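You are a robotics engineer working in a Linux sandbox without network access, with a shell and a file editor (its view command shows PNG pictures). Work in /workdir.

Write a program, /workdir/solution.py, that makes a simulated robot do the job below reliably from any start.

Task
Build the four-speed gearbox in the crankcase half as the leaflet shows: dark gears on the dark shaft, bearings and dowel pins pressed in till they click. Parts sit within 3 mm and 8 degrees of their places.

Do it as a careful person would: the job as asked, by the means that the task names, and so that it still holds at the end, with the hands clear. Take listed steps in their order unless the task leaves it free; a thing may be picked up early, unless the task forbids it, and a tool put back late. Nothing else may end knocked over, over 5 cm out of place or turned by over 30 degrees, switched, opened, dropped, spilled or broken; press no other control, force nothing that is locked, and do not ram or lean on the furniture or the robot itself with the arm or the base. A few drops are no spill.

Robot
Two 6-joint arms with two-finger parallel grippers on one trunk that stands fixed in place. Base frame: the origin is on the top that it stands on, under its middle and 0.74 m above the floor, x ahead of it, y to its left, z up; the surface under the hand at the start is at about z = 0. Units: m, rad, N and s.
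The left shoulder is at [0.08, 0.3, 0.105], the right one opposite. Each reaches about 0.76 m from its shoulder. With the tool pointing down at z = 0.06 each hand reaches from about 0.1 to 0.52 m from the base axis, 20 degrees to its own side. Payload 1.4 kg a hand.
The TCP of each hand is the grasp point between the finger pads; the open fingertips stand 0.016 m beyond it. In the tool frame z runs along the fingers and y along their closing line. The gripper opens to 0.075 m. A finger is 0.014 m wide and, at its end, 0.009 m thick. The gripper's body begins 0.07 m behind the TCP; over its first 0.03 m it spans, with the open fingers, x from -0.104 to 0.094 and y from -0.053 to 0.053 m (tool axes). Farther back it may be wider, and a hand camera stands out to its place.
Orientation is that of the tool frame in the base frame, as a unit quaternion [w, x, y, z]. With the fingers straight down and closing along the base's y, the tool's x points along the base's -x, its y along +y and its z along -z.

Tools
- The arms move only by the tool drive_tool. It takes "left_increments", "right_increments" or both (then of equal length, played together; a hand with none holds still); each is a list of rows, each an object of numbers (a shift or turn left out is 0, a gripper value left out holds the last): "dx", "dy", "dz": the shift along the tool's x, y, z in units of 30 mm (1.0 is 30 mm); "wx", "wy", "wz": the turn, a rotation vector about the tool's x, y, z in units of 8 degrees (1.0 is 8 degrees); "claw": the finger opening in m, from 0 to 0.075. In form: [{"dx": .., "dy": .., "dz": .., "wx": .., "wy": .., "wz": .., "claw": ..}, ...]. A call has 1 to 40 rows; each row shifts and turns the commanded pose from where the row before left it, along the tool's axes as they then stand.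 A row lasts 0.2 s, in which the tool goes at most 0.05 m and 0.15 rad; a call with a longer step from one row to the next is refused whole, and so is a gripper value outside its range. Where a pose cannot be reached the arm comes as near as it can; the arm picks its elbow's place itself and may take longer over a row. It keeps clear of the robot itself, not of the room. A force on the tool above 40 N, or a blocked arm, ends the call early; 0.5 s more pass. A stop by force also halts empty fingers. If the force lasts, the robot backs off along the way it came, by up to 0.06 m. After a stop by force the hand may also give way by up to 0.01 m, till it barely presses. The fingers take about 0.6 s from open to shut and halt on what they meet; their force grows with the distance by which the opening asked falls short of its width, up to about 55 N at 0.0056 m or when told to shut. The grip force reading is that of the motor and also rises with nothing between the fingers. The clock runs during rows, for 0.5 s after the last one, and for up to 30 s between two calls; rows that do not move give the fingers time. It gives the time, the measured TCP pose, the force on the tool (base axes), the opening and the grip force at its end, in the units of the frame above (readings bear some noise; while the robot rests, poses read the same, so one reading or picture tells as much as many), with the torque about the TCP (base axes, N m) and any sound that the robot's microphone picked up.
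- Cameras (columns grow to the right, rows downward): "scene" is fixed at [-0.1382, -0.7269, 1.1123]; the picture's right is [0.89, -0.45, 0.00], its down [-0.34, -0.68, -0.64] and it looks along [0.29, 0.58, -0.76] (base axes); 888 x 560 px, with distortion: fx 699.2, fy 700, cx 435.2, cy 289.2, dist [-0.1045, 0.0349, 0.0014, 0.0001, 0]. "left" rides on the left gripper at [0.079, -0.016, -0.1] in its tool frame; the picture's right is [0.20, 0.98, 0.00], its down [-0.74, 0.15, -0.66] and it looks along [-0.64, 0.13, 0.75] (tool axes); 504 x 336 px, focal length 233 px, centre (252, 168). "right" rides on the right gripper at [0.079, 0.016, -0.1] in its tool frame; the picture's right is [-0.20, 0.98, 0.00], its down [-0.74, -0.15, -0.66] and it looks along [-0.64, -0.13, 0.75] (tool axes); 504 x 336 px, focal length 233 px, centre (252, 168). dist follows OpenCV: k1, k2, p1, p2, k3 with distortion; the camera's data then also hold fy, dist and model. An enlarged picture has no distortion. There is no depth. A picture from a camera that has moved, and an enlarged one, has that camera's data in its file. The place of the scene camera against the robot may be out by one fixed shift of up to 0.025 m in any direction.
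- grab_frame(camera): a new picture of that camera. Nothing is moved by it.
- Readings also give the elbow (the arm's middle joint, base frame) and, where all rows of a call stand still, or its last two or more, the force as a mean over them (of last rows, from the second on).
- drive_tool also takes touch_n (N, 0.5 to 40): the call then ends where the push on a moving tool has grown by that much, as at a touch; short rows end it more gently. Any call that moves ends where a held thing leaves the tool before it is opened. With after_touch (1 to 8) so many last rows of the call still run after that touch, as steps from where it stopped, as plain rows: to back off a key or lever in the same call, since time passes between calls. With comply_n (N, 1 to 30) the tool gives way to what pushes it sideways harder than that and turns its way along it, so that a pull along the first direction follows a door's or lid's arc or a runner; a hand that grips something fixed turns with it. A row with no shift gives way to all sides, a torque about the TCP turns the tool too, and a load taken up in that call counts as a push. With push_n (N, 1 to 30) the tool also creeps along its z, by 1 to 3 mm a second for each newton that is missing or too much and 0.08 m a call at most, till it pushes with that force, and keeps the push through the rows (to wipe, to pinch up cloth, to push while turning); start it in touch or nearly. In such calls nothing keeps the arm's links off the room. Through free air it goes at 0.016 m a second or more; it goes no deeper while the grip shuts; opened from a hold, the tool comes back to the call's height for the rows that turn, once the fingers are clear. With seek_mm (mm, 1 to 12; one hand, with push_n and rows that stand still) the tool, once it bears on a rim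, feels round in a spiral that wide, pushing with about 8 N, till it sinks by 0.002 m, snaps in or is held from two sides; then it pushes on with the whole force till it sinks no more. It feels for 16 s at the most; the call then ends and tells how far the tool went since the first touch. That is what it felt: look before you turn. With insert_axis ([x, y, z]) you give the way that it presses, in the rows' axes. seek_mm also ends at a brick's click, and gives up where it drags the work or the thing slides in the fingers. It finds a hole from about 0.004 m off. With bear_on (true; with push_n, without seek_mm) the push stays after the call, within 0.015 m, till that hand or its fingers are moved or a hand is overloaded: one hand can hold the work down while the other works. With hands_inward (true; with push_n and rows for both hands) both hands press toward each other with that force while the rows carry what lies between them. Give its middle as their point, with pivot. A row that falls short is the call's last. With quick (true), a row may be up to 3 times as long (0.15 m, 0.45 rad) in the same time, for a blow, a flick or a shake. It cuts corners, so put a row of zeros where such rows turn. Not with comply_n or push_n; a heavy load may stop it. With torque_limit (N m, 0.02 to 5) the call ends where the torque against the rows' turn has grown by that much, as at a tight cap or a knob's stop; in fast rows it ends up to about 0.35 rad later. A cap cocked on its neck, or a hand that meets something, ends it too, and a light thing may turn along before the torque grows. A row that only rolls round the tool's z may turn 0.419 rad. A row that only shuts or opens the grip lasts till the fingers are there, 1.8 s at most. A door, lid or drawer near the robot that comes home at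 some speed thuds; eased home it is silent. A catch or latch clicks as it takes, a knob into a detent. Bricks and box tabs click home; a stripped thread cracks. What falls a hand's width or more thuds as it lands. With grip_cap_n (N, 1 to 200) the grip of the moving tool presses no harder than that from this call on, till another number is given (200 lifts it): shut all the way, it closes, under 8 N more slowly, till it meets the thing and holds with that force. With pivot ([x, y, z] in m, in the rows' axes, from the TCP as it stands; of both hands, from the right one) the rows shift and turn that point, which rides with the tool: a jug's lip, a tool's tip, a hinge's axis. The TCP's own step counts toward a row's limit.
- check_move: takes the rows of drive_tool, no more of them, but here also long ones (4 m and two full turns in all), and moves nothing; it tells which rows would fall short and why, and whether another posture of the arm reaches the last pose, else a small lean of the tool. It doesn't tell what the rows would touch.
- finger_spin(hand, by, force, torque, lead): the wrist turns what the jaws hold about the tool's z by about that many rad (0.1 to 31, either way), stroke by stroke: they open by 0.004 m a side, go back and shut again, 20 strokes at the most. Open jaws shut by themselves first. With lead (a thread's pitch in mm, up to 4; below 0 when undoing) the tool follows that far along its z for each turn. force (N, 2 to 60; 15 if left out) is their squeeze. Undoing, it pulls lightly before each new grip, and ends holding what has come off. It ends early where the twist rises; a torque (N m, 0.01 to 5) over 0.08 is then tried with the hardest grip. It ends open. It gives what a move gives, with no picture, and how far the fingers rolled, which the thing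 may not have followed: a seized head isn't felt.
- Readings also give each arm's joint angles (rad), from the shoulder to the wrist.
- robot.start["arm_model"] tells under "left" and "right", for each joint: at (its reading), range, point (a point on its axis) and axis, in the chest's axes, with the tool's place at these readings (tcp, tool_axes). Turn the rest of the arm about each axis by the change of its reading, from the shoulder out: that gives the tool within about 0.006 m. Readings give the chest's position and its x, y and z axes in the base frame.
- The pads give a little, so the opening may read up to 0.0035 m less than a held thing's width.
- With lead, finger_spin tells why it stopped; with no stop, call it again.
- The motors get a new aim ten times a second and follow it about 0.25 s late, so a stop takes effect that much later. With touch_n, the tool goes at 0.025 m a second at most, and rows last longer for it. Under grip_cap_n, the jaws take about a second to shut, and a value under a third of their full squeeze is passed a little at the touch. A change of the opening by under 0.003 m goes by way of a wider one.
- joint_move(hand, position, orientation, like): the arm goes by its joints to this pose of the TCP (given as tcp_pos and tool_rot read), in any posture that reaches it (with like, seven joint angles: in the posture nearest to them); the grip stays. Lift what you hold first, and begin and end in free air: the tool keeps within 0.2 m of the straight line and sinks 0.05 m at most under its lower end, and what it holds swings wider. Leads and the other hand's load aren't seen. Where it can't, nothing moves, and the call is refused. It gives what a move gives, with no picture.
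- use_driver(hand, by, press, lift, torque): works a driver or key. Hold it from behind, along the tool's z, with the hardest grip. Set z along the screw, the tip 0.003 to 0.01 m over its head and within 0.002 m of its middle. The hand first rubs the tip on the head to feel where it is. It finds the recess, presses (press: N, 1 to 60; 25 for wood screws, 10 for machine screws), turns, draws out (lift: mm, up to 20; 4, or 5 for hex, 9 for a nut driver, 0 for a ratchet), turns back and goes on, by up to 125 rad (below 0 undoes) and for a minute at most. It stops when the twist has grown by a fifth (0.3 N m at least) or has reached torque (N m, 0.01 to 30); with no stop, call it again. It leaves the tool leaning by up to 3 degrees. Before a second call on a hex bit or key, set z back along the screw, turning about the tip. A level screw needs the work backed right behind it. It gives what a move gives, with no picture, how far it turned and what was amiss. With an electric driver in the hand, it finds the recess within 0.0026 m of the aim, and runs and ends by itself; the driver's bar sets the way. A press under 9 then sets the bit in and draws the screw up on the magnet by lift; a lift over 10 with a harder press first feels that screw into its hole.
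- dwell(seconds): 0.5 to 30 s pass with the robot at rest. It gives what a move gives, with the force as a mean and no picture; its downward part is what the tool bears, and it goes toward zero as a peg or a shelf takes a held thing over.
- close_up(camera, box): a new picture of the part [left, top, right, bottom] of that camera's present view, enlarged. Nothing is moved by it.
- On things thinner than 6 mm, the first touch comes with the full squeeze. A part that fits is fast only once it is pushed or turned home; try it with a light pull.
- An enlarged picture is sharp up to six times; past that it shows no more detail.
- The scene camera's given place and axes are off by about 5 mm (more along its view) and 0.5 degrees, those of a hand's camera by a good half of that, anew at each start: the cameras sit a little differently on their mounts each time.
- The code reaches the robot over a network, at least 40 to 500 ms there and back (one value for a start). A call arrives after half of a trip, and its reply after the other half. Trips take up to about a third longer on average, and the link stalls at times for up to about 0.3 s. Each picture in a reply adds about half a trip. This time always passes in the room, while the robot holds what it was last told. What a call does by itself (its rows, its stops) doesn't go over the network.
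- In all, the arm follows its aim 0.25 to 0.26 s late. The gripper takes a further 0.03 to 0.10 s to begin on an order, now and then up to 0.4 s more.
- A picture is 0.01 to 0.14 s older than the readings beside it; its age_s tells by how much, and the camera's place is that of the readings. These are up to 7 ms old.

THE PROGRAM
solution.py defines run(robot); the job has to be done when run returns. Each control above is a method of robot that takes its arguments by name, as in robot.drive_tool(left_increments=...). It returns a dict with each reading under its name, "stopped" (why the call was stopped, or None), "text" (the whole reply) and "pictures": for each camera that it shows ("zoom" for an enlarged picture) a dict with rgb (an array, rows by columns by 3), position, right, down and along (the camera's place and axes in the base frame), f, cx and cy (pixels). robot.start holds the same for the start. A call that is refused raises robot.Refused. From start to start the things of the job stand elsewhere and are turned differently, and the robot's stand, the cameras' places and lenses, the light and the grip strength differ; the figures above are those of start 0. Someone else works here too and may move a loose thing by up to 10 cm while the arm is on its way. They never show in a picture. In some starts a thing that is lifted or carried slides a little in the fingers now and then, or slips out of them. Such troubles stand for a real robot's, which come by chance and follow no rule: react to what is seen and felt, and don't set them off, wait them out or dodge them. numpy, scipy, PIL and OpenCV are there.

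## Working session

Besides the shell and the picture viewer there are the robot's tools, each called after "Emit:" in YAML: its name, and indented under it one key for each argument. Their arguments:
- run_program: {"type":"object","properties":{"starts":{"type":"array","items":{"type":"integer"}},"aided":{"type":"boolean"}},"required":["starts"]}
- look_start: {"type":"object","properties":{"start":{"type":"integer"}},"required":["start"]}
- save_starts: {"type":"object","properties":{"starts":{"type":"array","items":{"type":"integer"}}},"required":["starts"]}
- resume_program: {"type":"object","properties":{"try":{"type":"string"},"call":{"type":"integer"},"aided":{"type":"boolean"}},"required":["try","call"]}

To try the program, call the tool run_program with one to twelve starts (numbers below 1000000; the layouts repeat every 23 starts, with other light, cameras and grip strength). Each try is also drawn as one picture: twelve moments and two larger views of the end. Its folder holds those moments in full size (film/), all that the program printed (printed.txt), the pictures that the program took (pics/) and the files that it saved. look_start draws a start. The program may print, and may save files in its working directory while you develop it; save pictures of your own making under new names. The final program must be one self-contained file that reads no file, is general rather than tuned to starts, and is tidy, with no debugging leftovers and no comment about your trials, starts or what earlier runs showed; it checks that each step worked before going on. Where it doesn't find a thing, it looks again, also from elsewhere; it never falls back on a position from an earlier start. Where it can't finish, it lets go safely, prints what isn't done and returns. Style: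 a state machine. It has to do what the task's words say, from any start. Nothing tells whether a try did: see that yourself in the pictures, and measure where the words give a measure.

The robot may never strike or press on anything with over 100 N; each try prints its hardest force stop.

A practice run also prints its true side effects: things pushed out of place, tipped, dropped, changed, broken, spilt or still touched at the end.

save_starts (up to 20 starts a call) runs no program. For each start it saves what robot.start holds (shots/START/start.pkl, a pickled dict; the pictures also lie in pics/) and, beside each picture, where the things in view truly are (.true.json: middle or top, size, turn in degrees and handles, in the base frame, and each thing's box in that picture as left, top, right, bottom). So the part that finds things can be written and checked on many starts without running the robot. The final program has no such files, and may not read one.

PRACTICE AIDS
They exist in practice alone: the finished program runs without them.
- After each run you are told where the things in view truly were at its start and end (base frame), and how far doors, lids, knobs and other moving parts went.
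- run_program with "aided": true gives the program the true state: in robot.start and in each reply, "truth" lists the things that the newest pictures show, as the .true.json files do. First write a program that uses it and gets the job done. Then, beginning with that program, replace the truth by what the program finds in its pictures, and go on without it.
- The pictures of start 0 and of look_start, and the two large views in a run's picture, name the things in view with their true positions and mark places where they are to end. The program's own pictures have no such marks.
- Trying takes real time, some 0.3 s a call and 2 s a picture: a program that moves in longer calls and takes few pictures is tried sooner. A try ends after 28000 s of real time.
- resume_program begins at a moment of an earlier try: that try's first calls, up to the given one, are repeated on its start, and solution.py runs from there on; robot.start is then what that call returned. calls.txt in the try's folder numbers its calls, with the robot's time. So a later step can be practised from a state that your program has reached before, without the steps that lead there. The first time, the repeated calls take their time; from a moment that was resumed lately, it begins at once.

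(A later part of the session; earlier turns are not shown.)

```bash
cd /workdir; ls; wc -l src/*.py dev/*.py; cat src/a_geometry.py src/b_shapes.py
```

```text
__pycache__
dev
pics
runs
shots
solution.py
src
start0
    88 src/a_geometry.py
   121 src/b_shapes.py
   229 src/c_vision.py
   171 src/d_parts.py
   320 src/e_arm.py
   216 src/f_planner.py
   145 src/g_search.py
   518 src/h_job.py
     8 dev/build.py
    12 dev/c1.py
    16 dev/common.py
    17 dev/data.py
    25 dev/e2.py
    45 dev/e3.py
    21 dev/e4.py
    26 dev/g1.py
    28 dev/g2.py
    43 dev/g3.py
    22 dev/g4.py
    31 dev/g5.py
    45 dev/g6.py
    23 dev/g7.py
    50 dev/g8.py
   136 dev/hooks.py
    18 dev/ins.py
    19 dev/k0.py
    17 dev/k1.py
    31 dev/k2.py
    17 dev/k3.py
    21 dev/k4.py
    20 dev/k5.py
    15 dev/k6.py
    26 dev/k7.py
     9 dev/k8.py
    84 dev/lib0.py
    57 dev/mock.py
    12 dev/mont.py
     9 dev/ov.py
     9 dev/p1.py
     8 dev/p2.py
    15 dev/plot.py
    34 dev/probe1.py
     4 dev/q.py
    19 dev/rect.py
    23 dev/s1.py
    23 dev/s2.py
    15 dev/s3.py
    21 dev/s4.py
    19 dev/s5.py
     9 dev/s6.py
    22 dev/st.py
     7 dev/t1.py
    12 dev/t2.py
    15 dev/t3.py
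     7 dev/v1.py
     7 dev/v2.py
    27 dev/vis0.py
    22 dev/x1.py
     6 dev/x10.py
    32 dev/x2.py
    13 dev/x3.py
    20 dev/x4.py
    11 dev/x5.py
    12 dev/x6.py
    21 dev/x7.py
    23 dev/x8.py
    18 dev/x9.py
  3185 total
"""Builds the four-speed gearbox in the crankcase half, in the leaflet's order."""
from dataclasses import dataclass
from enum import Enum, auto

import cv2
import numpy as np
from scipy.spatial import ConvexHull
from scipy.spatial.transform import Rotation

MM = 0.001
DEG = np.pi / 180
UP = np.array([0.0, 0.0, 1.0])


# ---------------------------------------------------------------- poses

def rotation(vector):
    return cv2.Rodrigues(np.array(vector, float))[0]


def rotation_vector(matrix):
    return Rotation.from_matrix(matrix).as_rotvec()


def pose(position=(0, 0, 0), axes=np.eye(3)):
    result = np.eye(4)
    result[:3, :3], result[:3, 3] = axes, position
    return result


def about(axis, angles):
    """Frames turned about x, y or z (axis 0, 1 or 2), one for each angle."""
    frames = np.tile(np.eye(4), np.shape(angles) + (1, 1))
    i, j = (axis + 1) % 3, (axis + 2) % 3
    frames[..., i, i] = frames[..., j, j] = np.cos(angles)
    frames[..., j, i], frames[..., i, j] = np.sin(angles), -np.sin(angles)
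    return frames


def raised(frames, heights):
    """The frames moved straight up, by one height or by one each."""
    return frames + np.multiply.outer(heights, pose(UP) - np.eye(4))


def inverse(frames):
    return np.linalg.inv(frames)


def apply(frames, points):
    points = np.asarray(points, float)
    shift = frames[..., :3, 3] if points.ndim == 1 else frames[..., None, :3, 3]
    return points @ np.swapaxes(frames[..., :3, :3], -1, -2) + shift


def nudged(frame, twist):
    """The frame shifted and turned along its own axes."""
    return frame @ pose(twist[:3], rotation(twist[3:]))


def twist_between(start, end):
    step = inverse(start) @ end
    return np.r_[step[:3, 3], rotation_vector(step[:3, :3])]


def unit(vectors):
    return vectors / np.maximum(np.linalg.norm(vectors, axis=-1, keepdims=True), 1e-12)


def swing(start, end):
    """The shortest rotation that takes one direction into another."""
    axis = np.cross(start, end)
    return rotation(unit(axis) * np.arctan2(np.linalg.norm(axis), start @ end))


def lean(frame):
    """The angle between a frame's z and the vertical."""
    return np.arccos(np.clip(frame[2, 2], -1, 1))


def upright(frame):
    """The frame with its z swung into the vertical."""
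    return pose(frame[:3, 3], swing(frame[:3, 2], UP) @ frame[:3, :3])


def between(start, end, shares):
    """Frames along the straight way from one frame to another."""
    twist = twist_between(start, end)
    return np.array([nudged(start, share * twist) for share in shares])
# ---------------------------------------------------------------- shapes (sizes in mm)

def circle(radius, height, spacing, centre=(0, 0)):
    """Points and tangents round a level circle."""
    count = max(16, int(2 * np.pi * radius / spacing))
    angles = (np.arange(count) + 0.5) * 2 * np.pi / count
    outward = np.stack([np.cos(angles), np.sin(angles), 0 * angles], 1)
    return outward * radius + [*centre, height], np.cross(UP, outward)


def polyline(corners, spacing):
    """Points and tangents evenly spread along a chain of straight lines."""
    corners = np.asarray(corners, float)
    lengths = np.r_[0, np.cumsum(np.linalg.norm(np.diff(corners, axis=0), axis=1))]
    count = max(1, int(round(lengths[-1] / spacing)))
    stations = (np.arange(count) + 0.5) * lengths[-1] / count
    index = np.searchsorted(lengths, stations) - 1
    tangents = unit(corners[index + 1] - corners[index])
    return corners[index] + tangents * (stations - lengths[index])[:, None], tangents


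def joined(curves):
    return np.vstack([points for points, _ in curves]), np.vstack([tangents for _, tangents in curves])


class Convex:
    """The convex hull of some points."""

    def __init__(self, corners):
        self.corners = np.asarray(corners, float) * MM
        self.planes = np.unique(ConvexHull(self.corners).equations.round(7), axis=0)

    def distance(self, points):
        return (points @ self.planes[:, :3].T + self.planes[:, 3]).max(-1)

    def hides(self, points, eye, margin):
        height = points @ self.planes[:, :3].T + self.planes[:, 3] - margin
        rate = (eye - points) @ self.planes[:, :3].T
        crossing = -height / np.where(np.abs(rate) < 1e-12, 1e-12, rate)
        enter = np.where(rate < 0, crossing, 0).max(1)
        leave = np.where(rate >= 0, crossing, 1).min(1)
        return np.maximum(enter, 0) < np.minimum(leave, 1)


class Turned:
    """A body of revolution, from its profile (radius, height) taken from the top inside outward and down."""
    grain = 0.6 * MM

    def __init__(self, profile, teeth=0, face=0.0, spacing=2.0):
        self.profile = np.array(profile, float) * MM
        self.teeth, self.face, self.spacing = teeth, face * MM, spacing * MM
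        self.radius, self.height = self.profile.max(0)
        self.middle = np.array([0, 0, self.height / 2])
        self.drums = [(r0, z1, z0) for (r0, z0), (r1, z1) in zip(self.profile, self.profile[1:])
                      if r0 == r1 and z0 > z1]
        steps = unit(np.diff(self.profile, axis=0))
        normals = np.stack([-steps[:, 1], steps[:, 0]], 1)
        self.rims = []
        for index, (radius, height) in enumerate(self.profile):
            if radius > 0 and not (teeth and radius == self.radius):
                self.rims.append((*circle(radius, height, self.spacing), normals[max(index - 1, 0):index + 1]))
        self.flanks = self.tooth_flanks() if teeth else None

    def tooth_flanks(self):
        pitch, flanks = 2 * np.pi / self.teeth, []
        for tooth in range(self.teeth):
            for side in (-1, 1):
                ends = [(self.radius - 3.0 * MM, 0.34), (self.radius, 0.10)]
                flanks.append(polyline([(radius * np.cos((tooth + side * share) * pitch),
                                         radius * np.sin((tooth + side * share) * pitch), self.face)
                                        for radius, share in ends], self.spacing))
        return joined(flanks)

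    def edges(self, eye):
        curves = []
        for points, tangents, normals in self.rims:
            sight = unit(eye - points)
            facing = (sight * np.cross(tangents, UP)).sum(1)[:, None] * normals[:, 0] + sight[:, 2:] * normals[:, 1]
            keep = facing.max(1) > 0.05
            curves.append((points[keep], tangents[keep]))
        for radius, low, high in self.drums:
            if high - low > 4 * MM and np.hypot(*eye[:2]) > radius and not (self.teeth and radius == self.radius):
                for side in (-1, 1):
                    angle = np.arctan2(eye[1], eye[0]) + side * np.arccos(radius / np.hypot(*eye[:2]))
                    foot = radius * np.array([np.cos(angle), np.sin(angle), 0])
                    curves.append(polyline([foot + low * UP, foot + high * UP], 0.75 * self.spacing))
        if self.teeth:
            curves.append(self.flanks)
        points, tangents = joined(curves)
        keep = ~self.hides(points, eye, -0.15 * MM)
        return points[keep], tangents[keep]

    def hides(self, points, eye, margin):
        ray = eye - points
        a, b = (ray[:, :2] ** 2).sum(1) + 1e-15, (points[:, :2] * ray[:, :2]).sum(1)
        rise = np.where(np.abs(ray[:, 2]) < 1e-9, 1e-9, ray[:, 2])
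        hidden = np.zeros(len(points), bool)
        for radius, low, high in self.drums:
            root = np.sqrt(np.maximum(b * b - a * ((points[:, :2] ** 2).sum(1) - (radius + margin) ** 2), 0))
            t0, t1 = (low - margin - points[:, 2]) / rise, (high + margin - points[:, 2]) / rise
            enter = np.maximum(np.maximum((-b - root) / a, np.minimum(t0, t1)), 0)
            hidden |= enter < np.minimum(np.minimum((-b + root) / a, np.maximum(t0, t1)), 1)
        return hidden


def ring(bore, radius, height, chamfer, marks=(), spacing=2.0):
    """A chamfered ring; marks are the radii of circles that show on its face."""
    top = [(r, height) for r in (bore + chamfer, *marks, radius - chamfer)]
    return Turned([(bore, height - chamfer), *top, (radius, height - chamfer), (radius, chamfer)], spacing=spacing)


def rounded(corners, inset):
    """The outline of a polygon whose corners (x, y, radius) are rounded, moved inward by inset."""
    corners, outline = np.array(corners, float), []
    for before, (x, y, radius), after in zip(np.roll(corners, 1, 0), corners, np.roll(corners, -1, 0)):
        a, b = unit(before[:2] - (x, y)), unit(after[:2] - (x, y))
        half = np.arccos(a @ b) / 2
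        centre = (x, y) + unit(a + b) * radius / np.sin(half)
        angles = np.arctan2(a[0], -a[1]) + np.linspace(0, np.pi - 2 * half, 7)
        outline += list(centre + (radius - inset) * np.stack([np.cos(angles), np.sin(angles)], 1))
    return np.array(outline)
```

```bash
cd /workdir; cat src/c_vision.py src/d_parts.py
```

```text
# ---------------------------------------------------------------- fitting shapes to pictures

class View:
    """A picture, its lens, the pose of its camera and what hides things from it."""
    DIRECTIONS = 12

    def __init__(self, picture):
        left, _, right = np.linalg.svd(np.array([picture[key] for key in ("right", "down", "along")], float).T)
        self.pose = pose(picture["position"], left @ right)
        self.focal = np.array([picture["f"], picture.get("fy", picture["f"])], float)
        self.centre = np.array([picture["cx"], picture["cy"]]) - 0.5
        self.distortion = picture.get("dist")
        self.rgb = np.asarray(picture["rgb"], np.float32)
        self.size = np.array(self.rgb.shape[1::-1])
        self.blockers = []
        self.cache = {}

    @property
    def eye(self):
        return self.pose[:3, 3]

    def distort(self, plane):
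        if self.distortion is None:
            return plane
        k1, k2, p1, p2, k3 = self.distortion
        x, y = np.clip(plane[..., 0], -1.3, 1.3), np.clip(plane[..., 1], -1.3, 1.3)
        r2 = x * x + y * y
        gain = 1 + r2 * (k1 + r2 * (k2 + r2 * k3))
        return np.stack([x * gain + 2 * p1 * x * y + p2 * (r2 + 2 * x * x),
                         y * gain + p1 * (r2 + 2 * y * y) + 2 * p2 * x * y], -1)

    def project(self, points):
        local = apply(inverse(self.pose), points)
        return self.distort(local[..., :2] / np.maximum(local[..., 2:], 1e-4)) * self.focal + self.centre

    def on_plane(self, pixels, height):
        """Where the rays through these pixels meet a level plane."""
        wanted = (np.asarray(pixels, float) - self.centre) / self.focal
        plane = wanted
        for _ in range(6):
            plane = plane + wanted - self.distort(plane)
        rays = np.concatenate([plane, np.ones_like(plane[..., :1])], -1) @ self.pose[:3, :3].T
        return self.eye + rays * (height - self.eye[2]) / np.minimum(rays[..., 2:], -1e-3)

    def scale(self, point):
        """Pixels to a metre at this point."""
        return self.focal[0] / max((point - self.eye) @ self.pose[:3, 2], 0.02)

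    def contains(self, pixels, border=2):
        return np.all((pixels >= border) & (pixels < self.size - border - 1), axis=-1)

    def sees(self, points):
        clear = self.contains(self.project(points))
        for shape, frame in self.blockers:
            back = inverse(frame)
            clear &= ~shape.hides(apply(back, points), apply(back, self.eye), 0.7 * MM)
        return clear

    def gradients(self, shrink=1):
        """Colour gradients along x and y and the local brightness, as seven channels."""
        if ("gradients", shrink) not in self.cache:
            image = self.rgb
            if shrink > 1:
                image = cv2.resize(image, None, fx=1 / shrink, fy=1 / shrink, interpolation=cv2.INTER_AREA)
            image = cv2.GaussianBlur(image, (0, 0), 0.8)
            grey = image.mean(2, keepdims=True)
            image = grey + 2 * (image - grey)
            level = cv2.GaussianBlur(grey, (0, 0), 2.5) + 40
            self.cache["gradients", shrink] = (cv2.Sobel(image, -1, 1, 0, scale=1 / 8),
                                               cv2.Sobel(image, -1, 0, 1, scale=1 / 8), level)
        return self.cache["gradients", shrink]

    def edge_maps(self, shrink):
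        """For each direction, how surely an edge with that normal runs by each pixel."""
        if ("maps", shrink) not in self.cache:
            gx, gy, level = self.gradients(shrink)
            xx, xy, yy = (gx * gx).mean(2), (gx * gy).mean(2), (gy * gy).mean(2)
            size = np.sqrt(xx + yy)
            normal = 0.5 * np.arctan2(2 * xy, xx - yy)
            strength = edge_strength(size / level) * np.clip(size / (cv2.dilate(size, np.ones((3, 3))) + 1e-6), 0, 1) ** 3
            maps = []
            for k in range(self.DIRECTIONS):
                match = strength * np.maximum(np.cos(2 * (normal - k * np.pi / self.DIRECTIONS)), 0) ** 3
                maps.append(cv2.GaussianBlur(cv2.dilate(match.astype(np.float32), np.ones((2, 2))), (0, 0), 0.6))
            self.cache["maps", shrink] = np.array(maps)
        return self.cache["maps", shrink]

    def tinted(self, points, tint):
        """For rows of points, how far the colour at each lies within a tint's ranges."""
        if tint not in self.cache:
            red, green, blue = np.moveaxis(np.log(cv2.GaussianBlur(self.rgb, (0, 0), 0.7) + 12), -1, 0)
            a, b = red - green, blue - green
            self.cache[tint] = ((a > tint[0]) & (a < tint[1]) & (b > tint[2]) & (b < tint[3])).astype(np.float32)
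        return sample(self.cache[tint], self.project(points))


def edge_strength(contrast):
    return contrast ** 2 / (contrast ** 2 + 0.018 ** 2)


def sample(image, pixels):
    pixels = pixels.astype(np.float32)
    return cv2.remap(image, pixels[..., 0], pixels[..., 1], cv2.INTER_LINEAR, borderMode=cv2.BORDER_REPLICATE)


def visible_edges(view, shape, frame):
    """The points and directions of the shape's edges that the view shows, in the shape's frame."""
    points, tangents = shape.edges(apply(inverse(frame), view.eye))
    keep = view.sees(apply(frame, points))
    return points[keep], tangents[keep]


def image_edges(view, frame, points, tangents):
    pixels = view.project(apply(frame, points))
    along = unit(view.project(apply(frame, points + 0.1 * MM * tangents)) - pixels)
    return pixels, np.stack([-along[:, 1], along[:, 0]], 1)


def nearest_edges(view, pixels, normals, reach):
    """Across each outline point, the offset to the likeliest edge and that edge's strength."""
    gx, gy, level = view.gradients()
    steps = np.arange(-np.ceil(2 * reach) - 2, np.ceil(2 * reach) + 3)
    line = pixels[:, None] + steps[None, :, None] * normals[:, None]
    gx, gy, nx, ny = sample(gx, line), sample(gy, line), normals[:, 0, None, None], normals[:, 1, None, None]
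    across = np.sqrt(((gx * nx + gy * ny) ** 2).mean(2))
    along = np.sqrt(((gy * nx - gx * ny) ** 2).mean(2))
    before, middle, after = across[:, :-2], across[:, 1:-1], across[:, 2:]
    contrast = middle / sample(level, line)[:, 1:-1]
    strength = edge_strength(contrast) * (middle ** 2 / (middle ** 2 + along[:, 1:-1] ** 2 + 1e-9)) ** 3
    strength *= (middle >= before) & (middle > after)
    offset = steps[1:-1] + np.clip(0.5 * (before - after) / np.minimum(before + after - 2 * middle, -1e-6), -0.5, 0.5)
    best = np.argmax(strength * contrast ** 0.3 * np.exp(-0.5 * (offset / reach) ** 2), axis=1)
    rows = np.arange(len(pixels))
    return offset[rows, best], strength[rows, best]


@dataclass
class Fit:
    """A shape's pose, the share of its visible outline found there, and how well the pose is fixed."""
    frame: np.ndarray
    quality: float = 0.0
    count: int = 0
    information: np.ndarray = None


def refine(views, shape, frame, spread, reach, prior=None):
    """Moves a shape until its outline lies on the pictures' edges; spread is the prior's uncertainty."""
    prior = frame if prior is None else prior
    stiffness = np.diag(1 / np.asarray(spread, float) ** 2)
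    result = Fit(frame)
    for number, width in enumerate(np.r_[np.geomspace(max(reach, 1.2), 1.2, 6), 1.2, 1.2]):
        if number % 3 == 0:
            outlines = [(view, *visible_edges(view, shape, frame)) for view in views]
            outlines = [outline for outline in outlines if len(outline[1]) >= 8]
            if not outlines:
                return result
        slopes, offsets, strengths = [], [], []
        for view, points, tangents in outlines:
            pixels, normals = image_edges(view, frame, points, tangents)
            offset, strength = nearest_edges(view, pixels, normals, width)
            world = apply(frame, points)
            shift = np.stack([((view.project(world + 1e-5 * axis) - pixels) * normals).sum(1) / 1e-5
                              for axis in frame[:3, :3].T], 1)
            slopes.append(np.hstack([shift, np.cross(points, shift)]))
            offsets.append(offset)
            strengths.append(strength * view.contains(pixels))
        slope, offset, strength = np.vstack(slopes), np.concatenate(offsets), np.concatenate(strengths)
        step, pull = np.zeros(6), stiffness @ twist_between(frame, prior)
        for _ in range(3):
            weight = strength / (1 + ((offset - slope @ step) / width) ** 2) ** 2 / width ** 2
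            information = slope.T @ (weight[:, None] * slope) * min(1.0, 80 / len(offset))
            push = slope.T @ (weight * offset) * min(1.0, 80 / len(offset))
            step = np.linalg.solve(information + stiffness, push + pull)
        frame = nudged(frame, step)
        quality = np.mean(strength * np.exp(-0.5 * ((offset - slope @ step) / 1.2) ** 2))
        result = Fit(frame, float(quality), len(offset), information)
    return result


def slide(view, shape, frame, radius, count, level=False):
    """Slides the outline over the picture by up to radius (m), across the view or level; the best scores and frames."""
    points, tangents = visible_edges(view, shape, frame)
    if len(points) < 12:
        return []
    middle = apply(frame, shape.middle)
    scale = view.scale(middle)
    shrink = int(np.clip(round(scale * shape.grain), 1, 4))
    every = max(1, len(points) // 150)
    pixels, normals = image_edges(view, frame, points[::every], tangents[::every])
    maps = view.edge_maps(shrink)
    span = int(np.ceil(radius * scale / shrink))
    bins = np.rint(np.arctan2(normals[:, 1], normals[:, 0]) / np.pi * view.DIRECTIONS).astype(int) % view.DIRECTIONS
    total = np.zeros((2 * span + 1, 2 * span + 1), np.float32)
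    for (x, y), k in zip(((pixels + 0.5) / shrink + 0.5).astype(int).tolist(), bins.tolist()):
        x0, y0 = max(x - span, 0), max(y - span, 0)
        patch = maps[k, y0:y + span + 1, x0:x + span + 1]
        x0, y0 = x0 - x + span, y0 - y + span
        total[y0:y0 + patch.shape[0], x0:x0 + patch.shape[1]] += patch
    rows, columns = np.nonzero(total >= cv2.dilate(total, np.ones((5, 5))))
    hits = []
    for index in np.argsort(-total[rows, columns])[:count]:
        shift = np.array([columns[index] - span, rows[index] - span]) * shrink
        move = view.on_plane(view.project(middle) + shift, middle[2]) - middle if level \
            else view.pose[:3, :2] @ shift / scale
        hits.append((total[rows[index], columns[index]] / len(pixels), pose(move) @ frame))
    return hits


def variants(view, shape, frame, angle, share):
    """The frame, also tipped toward the camera and spun by an angle, and nearer or farther by a share."""
    middle, steps = apply(frame, shape.middle), (0, -1, 1)
    return [pose(middle + (middle - view.eye) * share * far, rotation(view.pose[:3, 0] * angle * tip))
            @ pose(-middle) @ frame @ about(2, angle * spin) for far in steps for tip in steps for spin in steps]


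def locate(view, shape, frame, spread, radius, tries=3, level=False, starts=None):
    """Finds a shape within radius (m) of a frame or of other starts, whichever way its teeth stand."""
    spins = np.arange(4) * np.pi / 2 / shape.teeth if shape.teeth else [0.0]
    hits = [hit for start in starts or [frame] for spin in spins
            for hit in slide(view, shape, start @ about(2, spin), radius, tries, level)]
    hits.sort(key=lambda hit: -hit[0])
    reach = 2.0 * np.clip(round(view.scale(apply(frame, shape.middle)) * shape.grain), 1, 4)
    fits = [refine([view], shape, start, spread, reach, frame @ about(2, twist_between(frame, start)[5]))
            for _, start in hits[:tries]]
    best = max(fits, key=lambda fit: fit.quality, default=Fit(frame))
    if best.quality > 0.35 and not level:
        prior = frame @ about(2, twist_between(frame, best.frame)[5])
        best = max(best, refine([view], shape, best.frame, spread, 1.5 * reach, prior), key=lambda fit: fit.quality)
    return best
# ---------------------------------------------------------------- the kit (sizes in mm)

def gear(teeth):
    tip = 0.75 * teeth + 1.5
    collar = [(15.2, 10)] if tip > 19 else []
    return Turned([(8.8, 14.24), (9.56, 15), (11.74, 15), (12.45, 13.9), (12.45, 10), *collar, (tip, 10), (tip, 0)],
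                  teeth, face=10)


def rod(radius, top, chamfer):
    return [(0, top), (radius - chamfer, top), (radius, top - chamfer)]


def pinion(radius, hub, teeth, spigot):
    tip = 0.75 * teeth + 1.5
    return [(radius, 24), (hub, 24), (hub, 19), (tip, 19), (tip, 9), (spigot, 9), (spigot, 1)]


# Ranges of log(red / green) and log(blue / green).
TINTS = {"grey": (-0.1, 0.17, -0.3, 0.12), "orange": (0.12, 1.2, -0.9, -0.05), "red": (0.4, 2.0, -0.6, 0.15),
         "yellow": (-0.12, 0.33, -2.5, -0.4), "blue": (-1.5, -0.05, 0.15, 1.5), "bronze": (0.1, 0.9, -1.5, -0.42)}


@dataclass
class Kind:
    """A kind of part: the width and fingertip height of its grip, and the circles (radius, height) of its tint."""
    shape: Turned
    width: float
    grip: float
    tint: str
    marks: list

    def __post_init__(self):
        self.width, self.grip = self.width * MM, self.grip * MM
        self.marks = np.vstack([circle(radius, height, np.inf)[0][::2] for radius, height in self.marks]) * MM


def gear_kind(teeth, tint):
    return Kind(gear(teeth), 1.5 * teeth - 1, 2.5, tint, [(13.9, 10)] if teeth > 20 else [(12.45, 12)])


SHANK = [(5, 35), (5, 60), (5, 85)]
KINDS = {
    "bearing": Kind(ring(7.7, 16, 9, 0.8, marks=(10.0, 13.7)), 32, 3.5, "orange", [(11.85, 9)]),
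    "main shaft": Kind(Turned(rod(8.5, 96, 1.4) + pinion(8.5, 10, 14, 7.4), 14, face=19), 17, 76, "grey", SHANK),
    "counter shaft": Kind(Turned(rod(8.5, 96, 1.4) + [(8.5, 9), (7.4, 9), (7.4, 1)]), 17, 76, "grey", SHANK),
    "kick shaft": Kind(Turned(rod(7, 109, 1.3) + pinion(7, 10.4, 22, 6), 22, face=19), 14, 85, "yellow", SHANK),
    "white bright gear": gear_kind(40, "grey"),
    "red bright gear": gear_kind(34, "red"),
    "red dark gear": gear_kind(20, "red"),
    "yellow bright gear": gear_kind(30, "yellow"),
    "yellow dark gear": gear_kind(24, "yellow"),
    "blue bright gear": gear_kind(26, "blue"),
    "blue dark gear": gear_kind(28, "blue"),
    "spacer ring": Kind(ring(8.8, 13, 10, 0.8), 26, 2.5, "grey", [(10.9, 10)]),
    "bronze bush": Kind(ring(8.8, 12, 14, 0.8), 24, 3, "bronze", [(8.8, 11), (10.4, 14), (12, 8)]),
    "shift drum": Kind(Turned(rod(6, 81, 1.1) + [(6, 69), (15, 69), (16, 68), (16, 9), (6, 9), (6, 1)]), 32, 52,
                       "grey", [(11, 69), (10, 45)]),
    "dowel pin": Kind(Turned(rod(5, 22, 1.2) + [(5, 1.2)], spacing=1.0), 10, 13, "grey", [(2, 22)]),
}
HOLDER_FOOT, HOLDER_PITCH = 6 * MM, 55 * MM
IN_HOLDER = ("main shaft", "counter shaft")


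@dataclass(eq=False)
class Part:
    """A part where it was last seen, and how much speaks for it."""
    name: str
    frame: np.ndarray
    evidence: float = 0.0
    brightness: float = 0.0

    @property
    def kind(self):
        return KINDS[self.name]

    @property
    def shape(self):
        return self.kind.shape

    @property
    def place(self):
        return apply(self.frame, self.shape.middle)[:2]


class Case:
    """The crankcase half. Its frame lies on the bench under the counter shaft, with y toward the main shaft."""
    FLOOR, SEAT, RIM, WALL = 26.0, 35.0, 51.0, 4.95
    CORNERS = [(-48.95, -75.85, 27), (54.4, -79.4, 27), (79.6, -1.95, 27), (69.2, 85.6, 27), (-49, 94.1, 27)]
    HOLES = {"main": (0, 40.5, SEAT, 16.35, 20.35), "counter": (0, 0, SEAT, 16.35, 20.35),
             "kick": (0, -47, SEAT, 6.25, 13), "drum": (48, 28.3, SEAT, 6.25, 13),
             "near pin": (-30, 90.3, RIM, 5.15, 9.5), "far pin": (50.1, -67.7, RIM, 5.15, 9.5)}
    BOARD = (14.3, 7, 81.3, 110, 19)
    middle = np.array([12, 7, 43]) * MM
    grain, teeth = 1.2 * MM, 0

    def __init__(self):
        outer, inner = rounded(self.CORNERS, 0), rounded(self.CORNERS, self.WALL)
        self.hull = Convex([(x, y, z) for x, y in outer for z in (0, self.RIM - 0.8)])
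        self.window = Convex([(x, y, z) for x, y in inner for z in (0, 100)])
        self.collars = [(ring(bore, radius, 3, 0.9, spacing=2.5), np.array([x, y, top - 3]) * MM)
                        for x, y, top, bore, radius in self.HOLES.values()]
        loops = [np.c_[line, np.full(len(line), self.RIM)] * MM for line in (outer, inner)]
        points, tangents = joined([polyline(np.vstack([loop, loop[:1]]), 3 * MM) for loop in loops])
        keep = np.all([np.hypot(*(points - foot)[:, :2].T) > collar.radius for collar, foot in self.collars], 0)
        self.rim = points[keep], tangents[keep]
        self.outline = rounded(self.CORNERS, self.WALL / 2)[np.arange(35) % 7 % 3 == 0]

    def edges(self, eye):
        curves = [self.rim]
        for collar, foot in self.collars:
            points, tangents = collar.edges(eye - foot)
            keep = points[:, 2] > 1.5 * MM
            points = points + foot
            if foot[2] < self.SEAT * MM:
                keep &= self.through_window(points, eye, 0.0)
            else:
                in_wall = (self.hull.distance(points * [1, 1, 0.5]) < 0) & (self.window.distance(points) > 0)
                keep &= ~in_wall | (np.hypot(*(points - foot)[:, :2].T) < 7 * MM)
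            curves.append((points[keep], tangents[keep]))
        return joined(curves)

    def through_window(self, points, eye, margin):
        share = (self.RIM * MM - points[:, 2:]) / np.maximum(eye[2] - points[:, 2:], 1e-6)
        return self.window.distance(points + np.maximum(share, 0) * (eye - points)) < -margin

    def hides(self, points, eye, margin):
        open_to_view = self.through_window(points, eye, margin) & (points[:, 2] > (self.SEAT - 1.5) * MM)
        return self.hull.hides(points, eye, margin) & ~open_to_view

    def spot(self, hole, height):
        return pose(np.array([*self.HOLES[hole][:2], height]) * MM)


CASE = Case()


@dataclass
class Step:
    """One part of the leaflet: the heights of its foot when home and where it first meets its hole or shaft."""
    kind: str
    hole: str
    home: float
    entry: float
    pressed: bool = False

    @property
    def threaded(self):
        return self.entry > Case.RIM

    @property
    def spot(self):
        return CASE.spot(self.hole, self.home)

    @property
    def depth(self):
        return (self.entry - self.home) * MM


def leaflet_steps():
    floor, top = Case.FLOOR, Case.FLOOR + 96
    steps = [Step("bearing", hole, floor, Case.SEAT, pressed=True) for hole in ("main", "counter")]
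    steps += [Step(hole + " shaft", hole, floor, Case.SEAT) for hole in ("main", "counter")]
    steps += [Step("white bright gear", "counter", floor + 9, top), Step("kick shaft", "kick", floor, Case.SEAT)]
    for colour, height in (("red", 24), ("yellow", 39), ("blue", 54)):
        steps += [Step(colour + " dark gear", "main", floor + height, top),
                  Step(colour + " bright gear", "counter", floor + height, top)]
    for kind, height in (("spacer ring", 69), ("bronze bush", 79)):
        steps += [Step(kind, hole, floor + height, top) for hole in ("main", "counter")]
    steps.append(Step("shift drum", "drum", floor, Case.SEAT))
    return steps + [Step("dowel pin", hole, Case.RIM - 10, Case.RIM, pressed=True) for hole in ("near pin", "far pin")]
```

```bash
cd /workdir; cat src/e_arm.py
```

```text
# ---------------------------------------------------------------- the robot

DOWN = about(1, np.pi)
JOINT_LOW = np.array([-2.583, -1.535, 0.035, -1.535, 0.035, -2.059])
JOINT_HIGH = np.array([3.019, 2.059, 3.054, 1.535, 3.106, 2.059])
UPPER_ARM, FOREARM, WRIST, TOOL = 0.264, np.array([0.245, 0, 0.06]), 0.074, np.array([0.044, 0, 0.1662])
WIDEST = 0.075
TIP_BACK, TIP_FRONT, TIP = -6.5 * MM, 5.3 * MM, 16.7 * MM


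def shoulder(side):
    return np.array([0.06, 0.3 * side, 0.105])


def links(side, joints):
    """The frames of the upper arm, the forearm, the wrist and the tool."""
    q = np.moveaxis(joints, -1, 0)
    upper = pose(shoulder(side)) @ about(2, -side * q[0]) @ pose([0.02, 0, 0]) @ about(1, q[1])
    fore = upper @ pose(UPPER_ARM * UP) @ about(1, q[2] - np.pi / 2)
    wrist = fore @ pose(FOREARM) @ about(1, q[3] - np.pi / 2) @ pose(-WRIST * UP)
    return upper, fore, wrist, wrist @ about(0, side * (q[4] - np.pi / 2)) @ about(2, side * q[5]) @ DOWN @ pose(TOOL)


def solve(side, frames):
    """The joint angles for these tool frames; not a number where they are out of reach."""
    x, y, z = np.moveaxis(apply(frames, -TOOL) - shoulder(side), -1, 0)
    yaw = np.arctan2(y, x)
    hand = about(2, -yaw) @ frames @ DOWN
    pitch = np.arctan2(hand[..., 0, 2], hand[..., 2, 2])
    out, up, reach = np.hypot(x, y) - 0.02 + WRIST * np.sin(pitch), z + WRIST * np.cos(pitch), np.linalg.norm(FOREARM)
    cosine = (out ** 2 + up ** 2 - UPPER_ARM ** 2 - reach ** 2) / (2 * UPPER_ARM * reach)
    bend = np.arccos(np.where(np.abs(cosine) <= 1, cosine, np.nan))
    lift = np.arctan2(out, up) - np.arctan2(reach * np.sin(bend), UPPER_ARM + reach * cosine)
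    elbow = bend + np.arctan2(FOREARM[2], FOREARM[0])
    return np.stack([-side * yaw, lift, elbow, pitch + np.pi - lift - elbow,
                     np.pi / 2 - side * np.arcsin(np.clip(hand[..., 1, 2], -1, 1)),
                     side * np.arctan2(hand[..., 1, 0], hand[..., 1, 1])], -1)


def joint_room(joints):
    """How far a posture is from the nearest joint limit or from the stretched elbow."""
    room = np.minimum(joints - JOINT_LOW, JOINT_HIGH - joints).min(-1)
    return np.nan_to_num(np.minimum(room, 0.5 * (joints[..., 2] - 0.45)), nan=-1.0)


class Fingers:
    """The two fingers as the hand camera sees them, in the tool frame."""
    SECTIONS = [(15.3, -5.5, 3.3), (-12, -31, 8), (-45, -75, 22), (-61, -95, 25)]
    middle = np.zeros(3)
    grain, teeth = 0.5 * MM, 0

    def __init__(self, opening):
        self.half = opening / 2 / MM
        self.pieces = [Convex([(x, side * (self.half + y), z) for z, back, thick in pair
                               for x in (back, 5) for y in (0, thick)])
                       for side in (-1, 1) for pair in zip(self.SECTIONS, self.SECTIONS[1:])]

    def edges(self, eye):
        curves = []
        for side in (-1, 1):
            lines = [[(4.7, 3.3, 13.8), (4.7, 8.0, -12), (4.7, 22.1, -45.2)], [(5, 1, 15.3), (5, 2.4, 15.3)]]
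            if side * eye[1] < (self.half - 2) * MM:
                lines += [[(3.5, 0, 14.5), (-4.5, 0, 14.5)], [(-9.9, 0, 11.8), (-42, 1.4, -25.2)]]
            if abs(eye[1] - side * self.half * MM) > 2 * MM:
                lines.append([(4.7, 0, 13.8), (4.7, 2.3, -35.2)])
            curves += [polyline((np.array(line) + [0, self.half, 0]) * [MM, side * MM, MM], 1.2 * MM) for line in lines]
        return joined(curves)

    def hides(self, points, eye, margin):
        return np.any([piece.hides(points, eye, margin) for piece in self.pieces], 0)


class Calibration:
    """Learns from things seen with the hand camera how far the arm truly is from its readings.

    Its values are the joints' offsets and gains, the wrist's sag, the stand's pose and a local rest at the tool."""
    REST = np.array([0, 0.4, 1.3, 1.4, np.pi / 2, 0])
    LOCAL = np.r_[[1.0 * MM] * 3, [0.3 * DEG] * 3]
    SPREAD = np.r_[np.array([0.6, 0.5, 0.5, 2.5, 1.8, 2.5] + [0.5] * 6 + [1.0]) * DEG,
                   np.array([18, 18, 4]) * MM, np.array([0.4, 0.7, 0.4]) * DEG, LOCAL]

    def __init__(self, side):
        self.side, self.values, self.covariance = side, np.zeros(len(self.SPREAD)), np.diag(self.SPREAD ** 2)
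        self.learnt_at = None

    def offsets(self, joints, values):
        offsets = values[:6] + values[6:12] * np.sin(joints - self.REST)
        offsets[..., 3] += values[12] * np.sin(joints[..., 1:4].sum(-1))
        return offsets

    def stand(self, values):
        return nudged(pose(shoulder(self.side)), values[13:19]) @ pose(-shoulder(self.side))

    def tool(self, joints, values=None):
        values = self.values if values is None else values
        return nudged(self.stand(values) @ links(self.side, joints + self.offsets(joints, values))[-1], values[19:])

    def joints(self, frames):
        local = nudged(np.eye(4), self.values[19:])
        true = solve(self.side, inverse(self.stand(self.values)) @ frames @ inverse(local))
        return true - self.offsets(true - self.offsets(true, self.values), self.values)

    def learn(self, joints, seen, expected, noise):
        """A Kalman update: the thing with this pose in the tool frame stands at expected."""
        def miss(values):
            return twist_between(expected, self.tool(joints, values) @ seen)
        if self.learnt_at is not None:
            kept = np.r_[np.ones(19), np.full(6, 0.95 * np.exp(-np.linalg.norm(joints - self.learnt_at) / 0.25))]
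            self.values = self.values * kept
            self.covariance = self.covariance * np.outer(kept, kept) + np.diag((1 - kept ** 2) * self.SPREAD ** 2)
        values = self.values
        for _ in range(2):
            slope = np.stack([(miss(values + 1e-6 * step) - miss(values)) / 1e-6 for step in np.eye(len(values))], 1)
            surprise = miss(values) + slope @ (self.values - values)
            total = slope @ self.covariance @ slope.T + noise
            excess = max(0.0, surprise @ np.linalg.solve(total, surprise) / 12 - 1)
            covariance = self.covariance + np.diag(np.r_[np.zeros(19), excess * self.LOCAL ** 2])
            gain = covariance @ slope.T @ np.linalg.inv(slope @ covariance @ slope.T + noise)
            values = self.values - gain @ surprise
        self.values, self.covariance, self.learnt_at = values, covariance - gain @ slope @ covariance, joints


class Interrupted(Exception):
    """A move ended early."""


class Arm:
    """One arm with its gripper and camera. Frames are in the bench frame, as calibrated so far.

    A joint moves only once its aim leads it by more than a dead band, whose middle and width are learnt on the way."""
    STIFFNESS = np.array([80, 80, 80, 40, 15, 15.0])
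    LEVERS = np.array([0.4, 0.35, 0.35, 0.24, 0.17, 0.05])
    SHOULDER, FINE = 1, [1, 3, 4]

    def __init__(self, robot, name):
        self.robot, self.name, self.side = robot, name, 1 if name == "left" else -1
        self.calibration = Calibration(self.side)
        self.clicked = False
        self.note(robot.start)
        self.commanded = links(self.side, self.joints)[-1]
        self.sag, self.band = np.array([0, -4, -3, 0, 0, 0]) * 1e-3, np.array([5, 19, 15, 14, 11, 10]) * 1e-3
        self.lens = View(robot.start["pictures"][name])
        self.stated_mount = inverse(self.commanded) @ self.lens.pose
        self.mount = self.stated_mount

    def note(self, reply):
        w, x, y, z = reply[self.name + "_tool_rot"]
        self.joints = solve(self.side, pose(reply[self.name + "_tcp_pos"], Rotation.from_quat([x, y, z, w]).as_matrix()))
        self.opening = reply[self.name + "_gripper_width"]
        self.force = np.array(reply.get(self.name + "_mean force") or reply[self.name + "_wrist_force"])
        self.clicked = self.clicked or "snap" in str(reply.get("heard")) or "click" in str(reply.get("heard"))

    @property
    def tool(self):
        return self.calibration.tool(self.joints)

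    @property
    def aim(self):
        return solve(self.side, self.commanded)

    @property
    def foot(self):
        return self.calibration.stand(self.calibration.values) @ pose(shoulder(self.side))

    def joints_for(self, frames):
        return self.calibration.joints(frames)

    def slopes(self, point):
        """How a point of the tool moves with each joint."""
        places = apply(self.calibration.tool(self.joints + 1e-6 * np.vstack([np.zeros(6), np.eye(6)])), point)
        return (places[1:] - places[0]) / 1e-6

    def send(self, rows):
        reply = self.robot.drive_tool(**{self.name + "_increments": rows})
        self.note(reply)
        if reply["stopped"]:
            self.commanded = links(self.side, self.joints)[-1]
            raise Interrupted(reply["stopped"])

    def command(self, aims, opening=None, rest=1):
        """Takes the commanded pose through these joint postures, in steps as fine as the robot takes them."""
        rows, commanded = [], self.commanded
        for end in links(self.side, np.array(aims))[-1]:
            twist = twist_between(commanded, end)
            count = int(max(np.linalg.norm(twist[:3]) / 0.049, np.linalg.norm(twist[3:]) / 0.148)) + 1
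            for station in between(commanded, end, np.arange(1, count + 1) / count):
                step = twist_between(commanded, station).round(4)
                commanded = nudged(commanded, step)
                step = step / np.repeat([0.03, 8 * DEG], 3)
                rows.append((dict(zip(("dx", "dy", "dz", "wx", "wy", "wz"), map(float, step))), commanded))
        rows += [({}, commanded) for _ in range(rest)]
        if opening is not None:
            rows[0][0]["claw"] = float(min(opening, WIDEST))
        for first in range(0, len(rows), 40):
            batch, before = rows[first:first + 40], self.commanded
            self.commanded = batch[-1][1]
            try:
                self.send([row for row, _ in batch])
            except self.robot.Refused as refusal:
                self.commanded = before
                raise Interrupted(str(refusal)) from refusal

    def follow(self, path, opening=None, rest=1, free=True, leading=None):
        """Drives through postures, leading each joint by its dead band; free tells that nothing is touched."""
        start = last = self.joints
        if leading is None:
            leading = np.clip((self.aim - start - self.sag) / self.band, -1, 1)
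        aims, turn = [], start
        for joints in path:
            turn = np.where((joints - last) * (last - turn) < 0, last, turn)
            leading = np.clip(leading + (joints - last) * self.LEVERS / (0.3 * MM), -1, 1)
            aims.append(joints + self.sag + self.band * leading)
            last = joints
        self.command(aims, opening, rest)
        if free:
            moved = (np.abs(leading) == 1) & ((self.joints - turn) * leading > 0.004)
            surprise = np.clip(last - self.joints, -0.008, 0.008) * moved
            self.sag, self.band = self.sag + 0.3 * surprise, self.band + 0.1 * surprise * leading

    def line(self, goal, stride=0.01, **options):
        """Moves the tool straight to a frame."""
        twist = twist_between(self.tool, goal)
        count = int(max(np.linalg.norm(twist[:3]), 0.2 * np.linalg.norm(twist[3:])) / stride) + 1
        path = self.joints_for(between(self.tool, goal, np.arange(1, count + 1) / count))
        if joint_room(path[-1]) < -0.1 or np.isnan(path).any():
            raise Interrupted("out of reach")
        self.follow(np.clip(path, JOINT_LOW + 0.02, JOINT_HIGH - 0.02), **options)

    def nudge(self, change, rows=1, free=True):
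        """Turns some joints, while friction holds the others still."""
        self.follow(self.joints + np.outer(np.arange(1, rows + 1) / rows, change), free=free, leading=np.sign(change))

    def fine_change(self, point, target):
        """The turns of shoulder and wrist that bring a point of the tool to a target, and how far each moves it."""
        slopes, change = self.slopes(point), np.zeros(6)
        change[self.FINE] = np.linalg.solve(slopes[self.FINE].T, target - apply(self.tool, point))
        return change, np.abs(change) * np.linalg.norm(slopes, axis=1)

    def centre(self, point, target, height, tolerance, tries=7):
        """Brings a point of the tool to a height over a target, so that the shoulder alone would take it there."""
        for _ in range(tries):
            change, ways = self.fine_change(point, target)
            lift = self.slopes(point)[self.SHOULDER, 2]
            change[self.SHOULDER] += height / lift
            ways[self.SHOULDER] = abs(change[self.SHOULDER] * lift)
            amiss = ways > np.where(np.arange(6) == self.SHOULDER, tolerance[1], tolerance[0])
            if not amiss.any():
                return True
            self.nudge(change * amiss)
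        return False

    def lower(self, point, height, free=False):
        """Takes a point of the tool down or up to a height with the shoulder alone, which keeps it over its place."""
        way = height - apply(self.tool, point)[2]
        change = np.eye(6)[self.SHOULDER] * way / self.slopes(point)[self.SHOULDER, 2]
        self.nudge(change, int(abs(way) / (2.5 * MM)) + 1, free)

    def bear(self, newtons):
        """Stretches the soft joints so that the fingertips press straight down with this force."""
        change = self.slopes(TIP * UP) @ (self.force - newtons * UP) / self.STIFFNESS
        self.command(self.aim + np.outer([0.33, 0.67, 1], change))

    def ease(self):
        """Takes back what the arm presses with."""
        for _ in range(3):
            self.command([self.joints + self.sag], rest=0)
            if np.linalg.norm(self.force) < 6:
                break

    def press(self):
        """Presses down ever harder till something clicks; tells whether it did."""
        for newtons in (10, 17, 23, 28, 33):
            if not self.clicked:
                self.bear(newtons)
        self.ease()
        return self.clicked

    def grip(self, opening):
        self.send([{"claw": float(min(opening, WIDEST))}])

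    def look(self, points=None):
        """A picture from the hand camera, enlarged round these points if they are given."""
        self.lens.pose = self.tool @ self.mount
        view = take_picture(self.robot, self.name, self.lens, points)
        self.joints = solve(self.side, view.pose @ inverse(self.stated_mount))
        view.pose, view.blockers = self.tool @ self.mount, [(Fingers(self.opening), self.tool)]
        return view

    def find_fingers(self):
        """Measures where the camera truly sits from the outline of the fingers."""
        for view in (self.lens, self.look()):
            view.pose, view.blockers = self.mount, []
            fit = locate(view, Fingers(self.opening), np.eye(4), [4 * MM] * 3 + [0.3 * DEG] * 3, 8 * MM)
            if fit.quality > 0.55:
                self.mount = inverse(fit.frame) @ self.mount
                return

    def learn(self, views, fit, expected, doubt):
        """Improves the calibration by a fit of a thing known to stand at expected; the views and fit move along."""
        before = self.tool
        noise = np.linalg.inv(fit.information + np.diag([1e3] * 3 + [1.0] * 3)) + np.diag(np.square(doubt))
        self.calibration.learn(self.joints, inverse(before) @ fit.frame, expected, noise)
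        change = self.tool @ inverse(before)
        fit.frame = change @ fit.frame
        for view in views:
            view.pose = change @ view.pose
            view.blockers = [(Fingers(self.opening), self.tool)]


def take_picture(robot, camera, whole, points):
    """The camera's picture, enlarged as far as these points allow; whole is a full view from the same place."""
    if points is not None:
        pixels = np.clip(whole.project(np.asarray(points)), 0, whole.size)
        low, high = pixels.min(0), pixels.max(0)
        share = max(((high - low) / whole.size).max(), 1 / 6)
        if share < 0.9:
            corner = np.clip((low + high - share * whole.size) / 2, 0, (1 - share) * whole.size)
            box = [int(round(value)) for value in (*corner, *(corner + share * whole.size))]
            return View(robot.close_up(camera=camera, box=box)["pictures"]["zoom"])
    return View(robot.grab_frame(camera=camera)["pictures"][camera])
```

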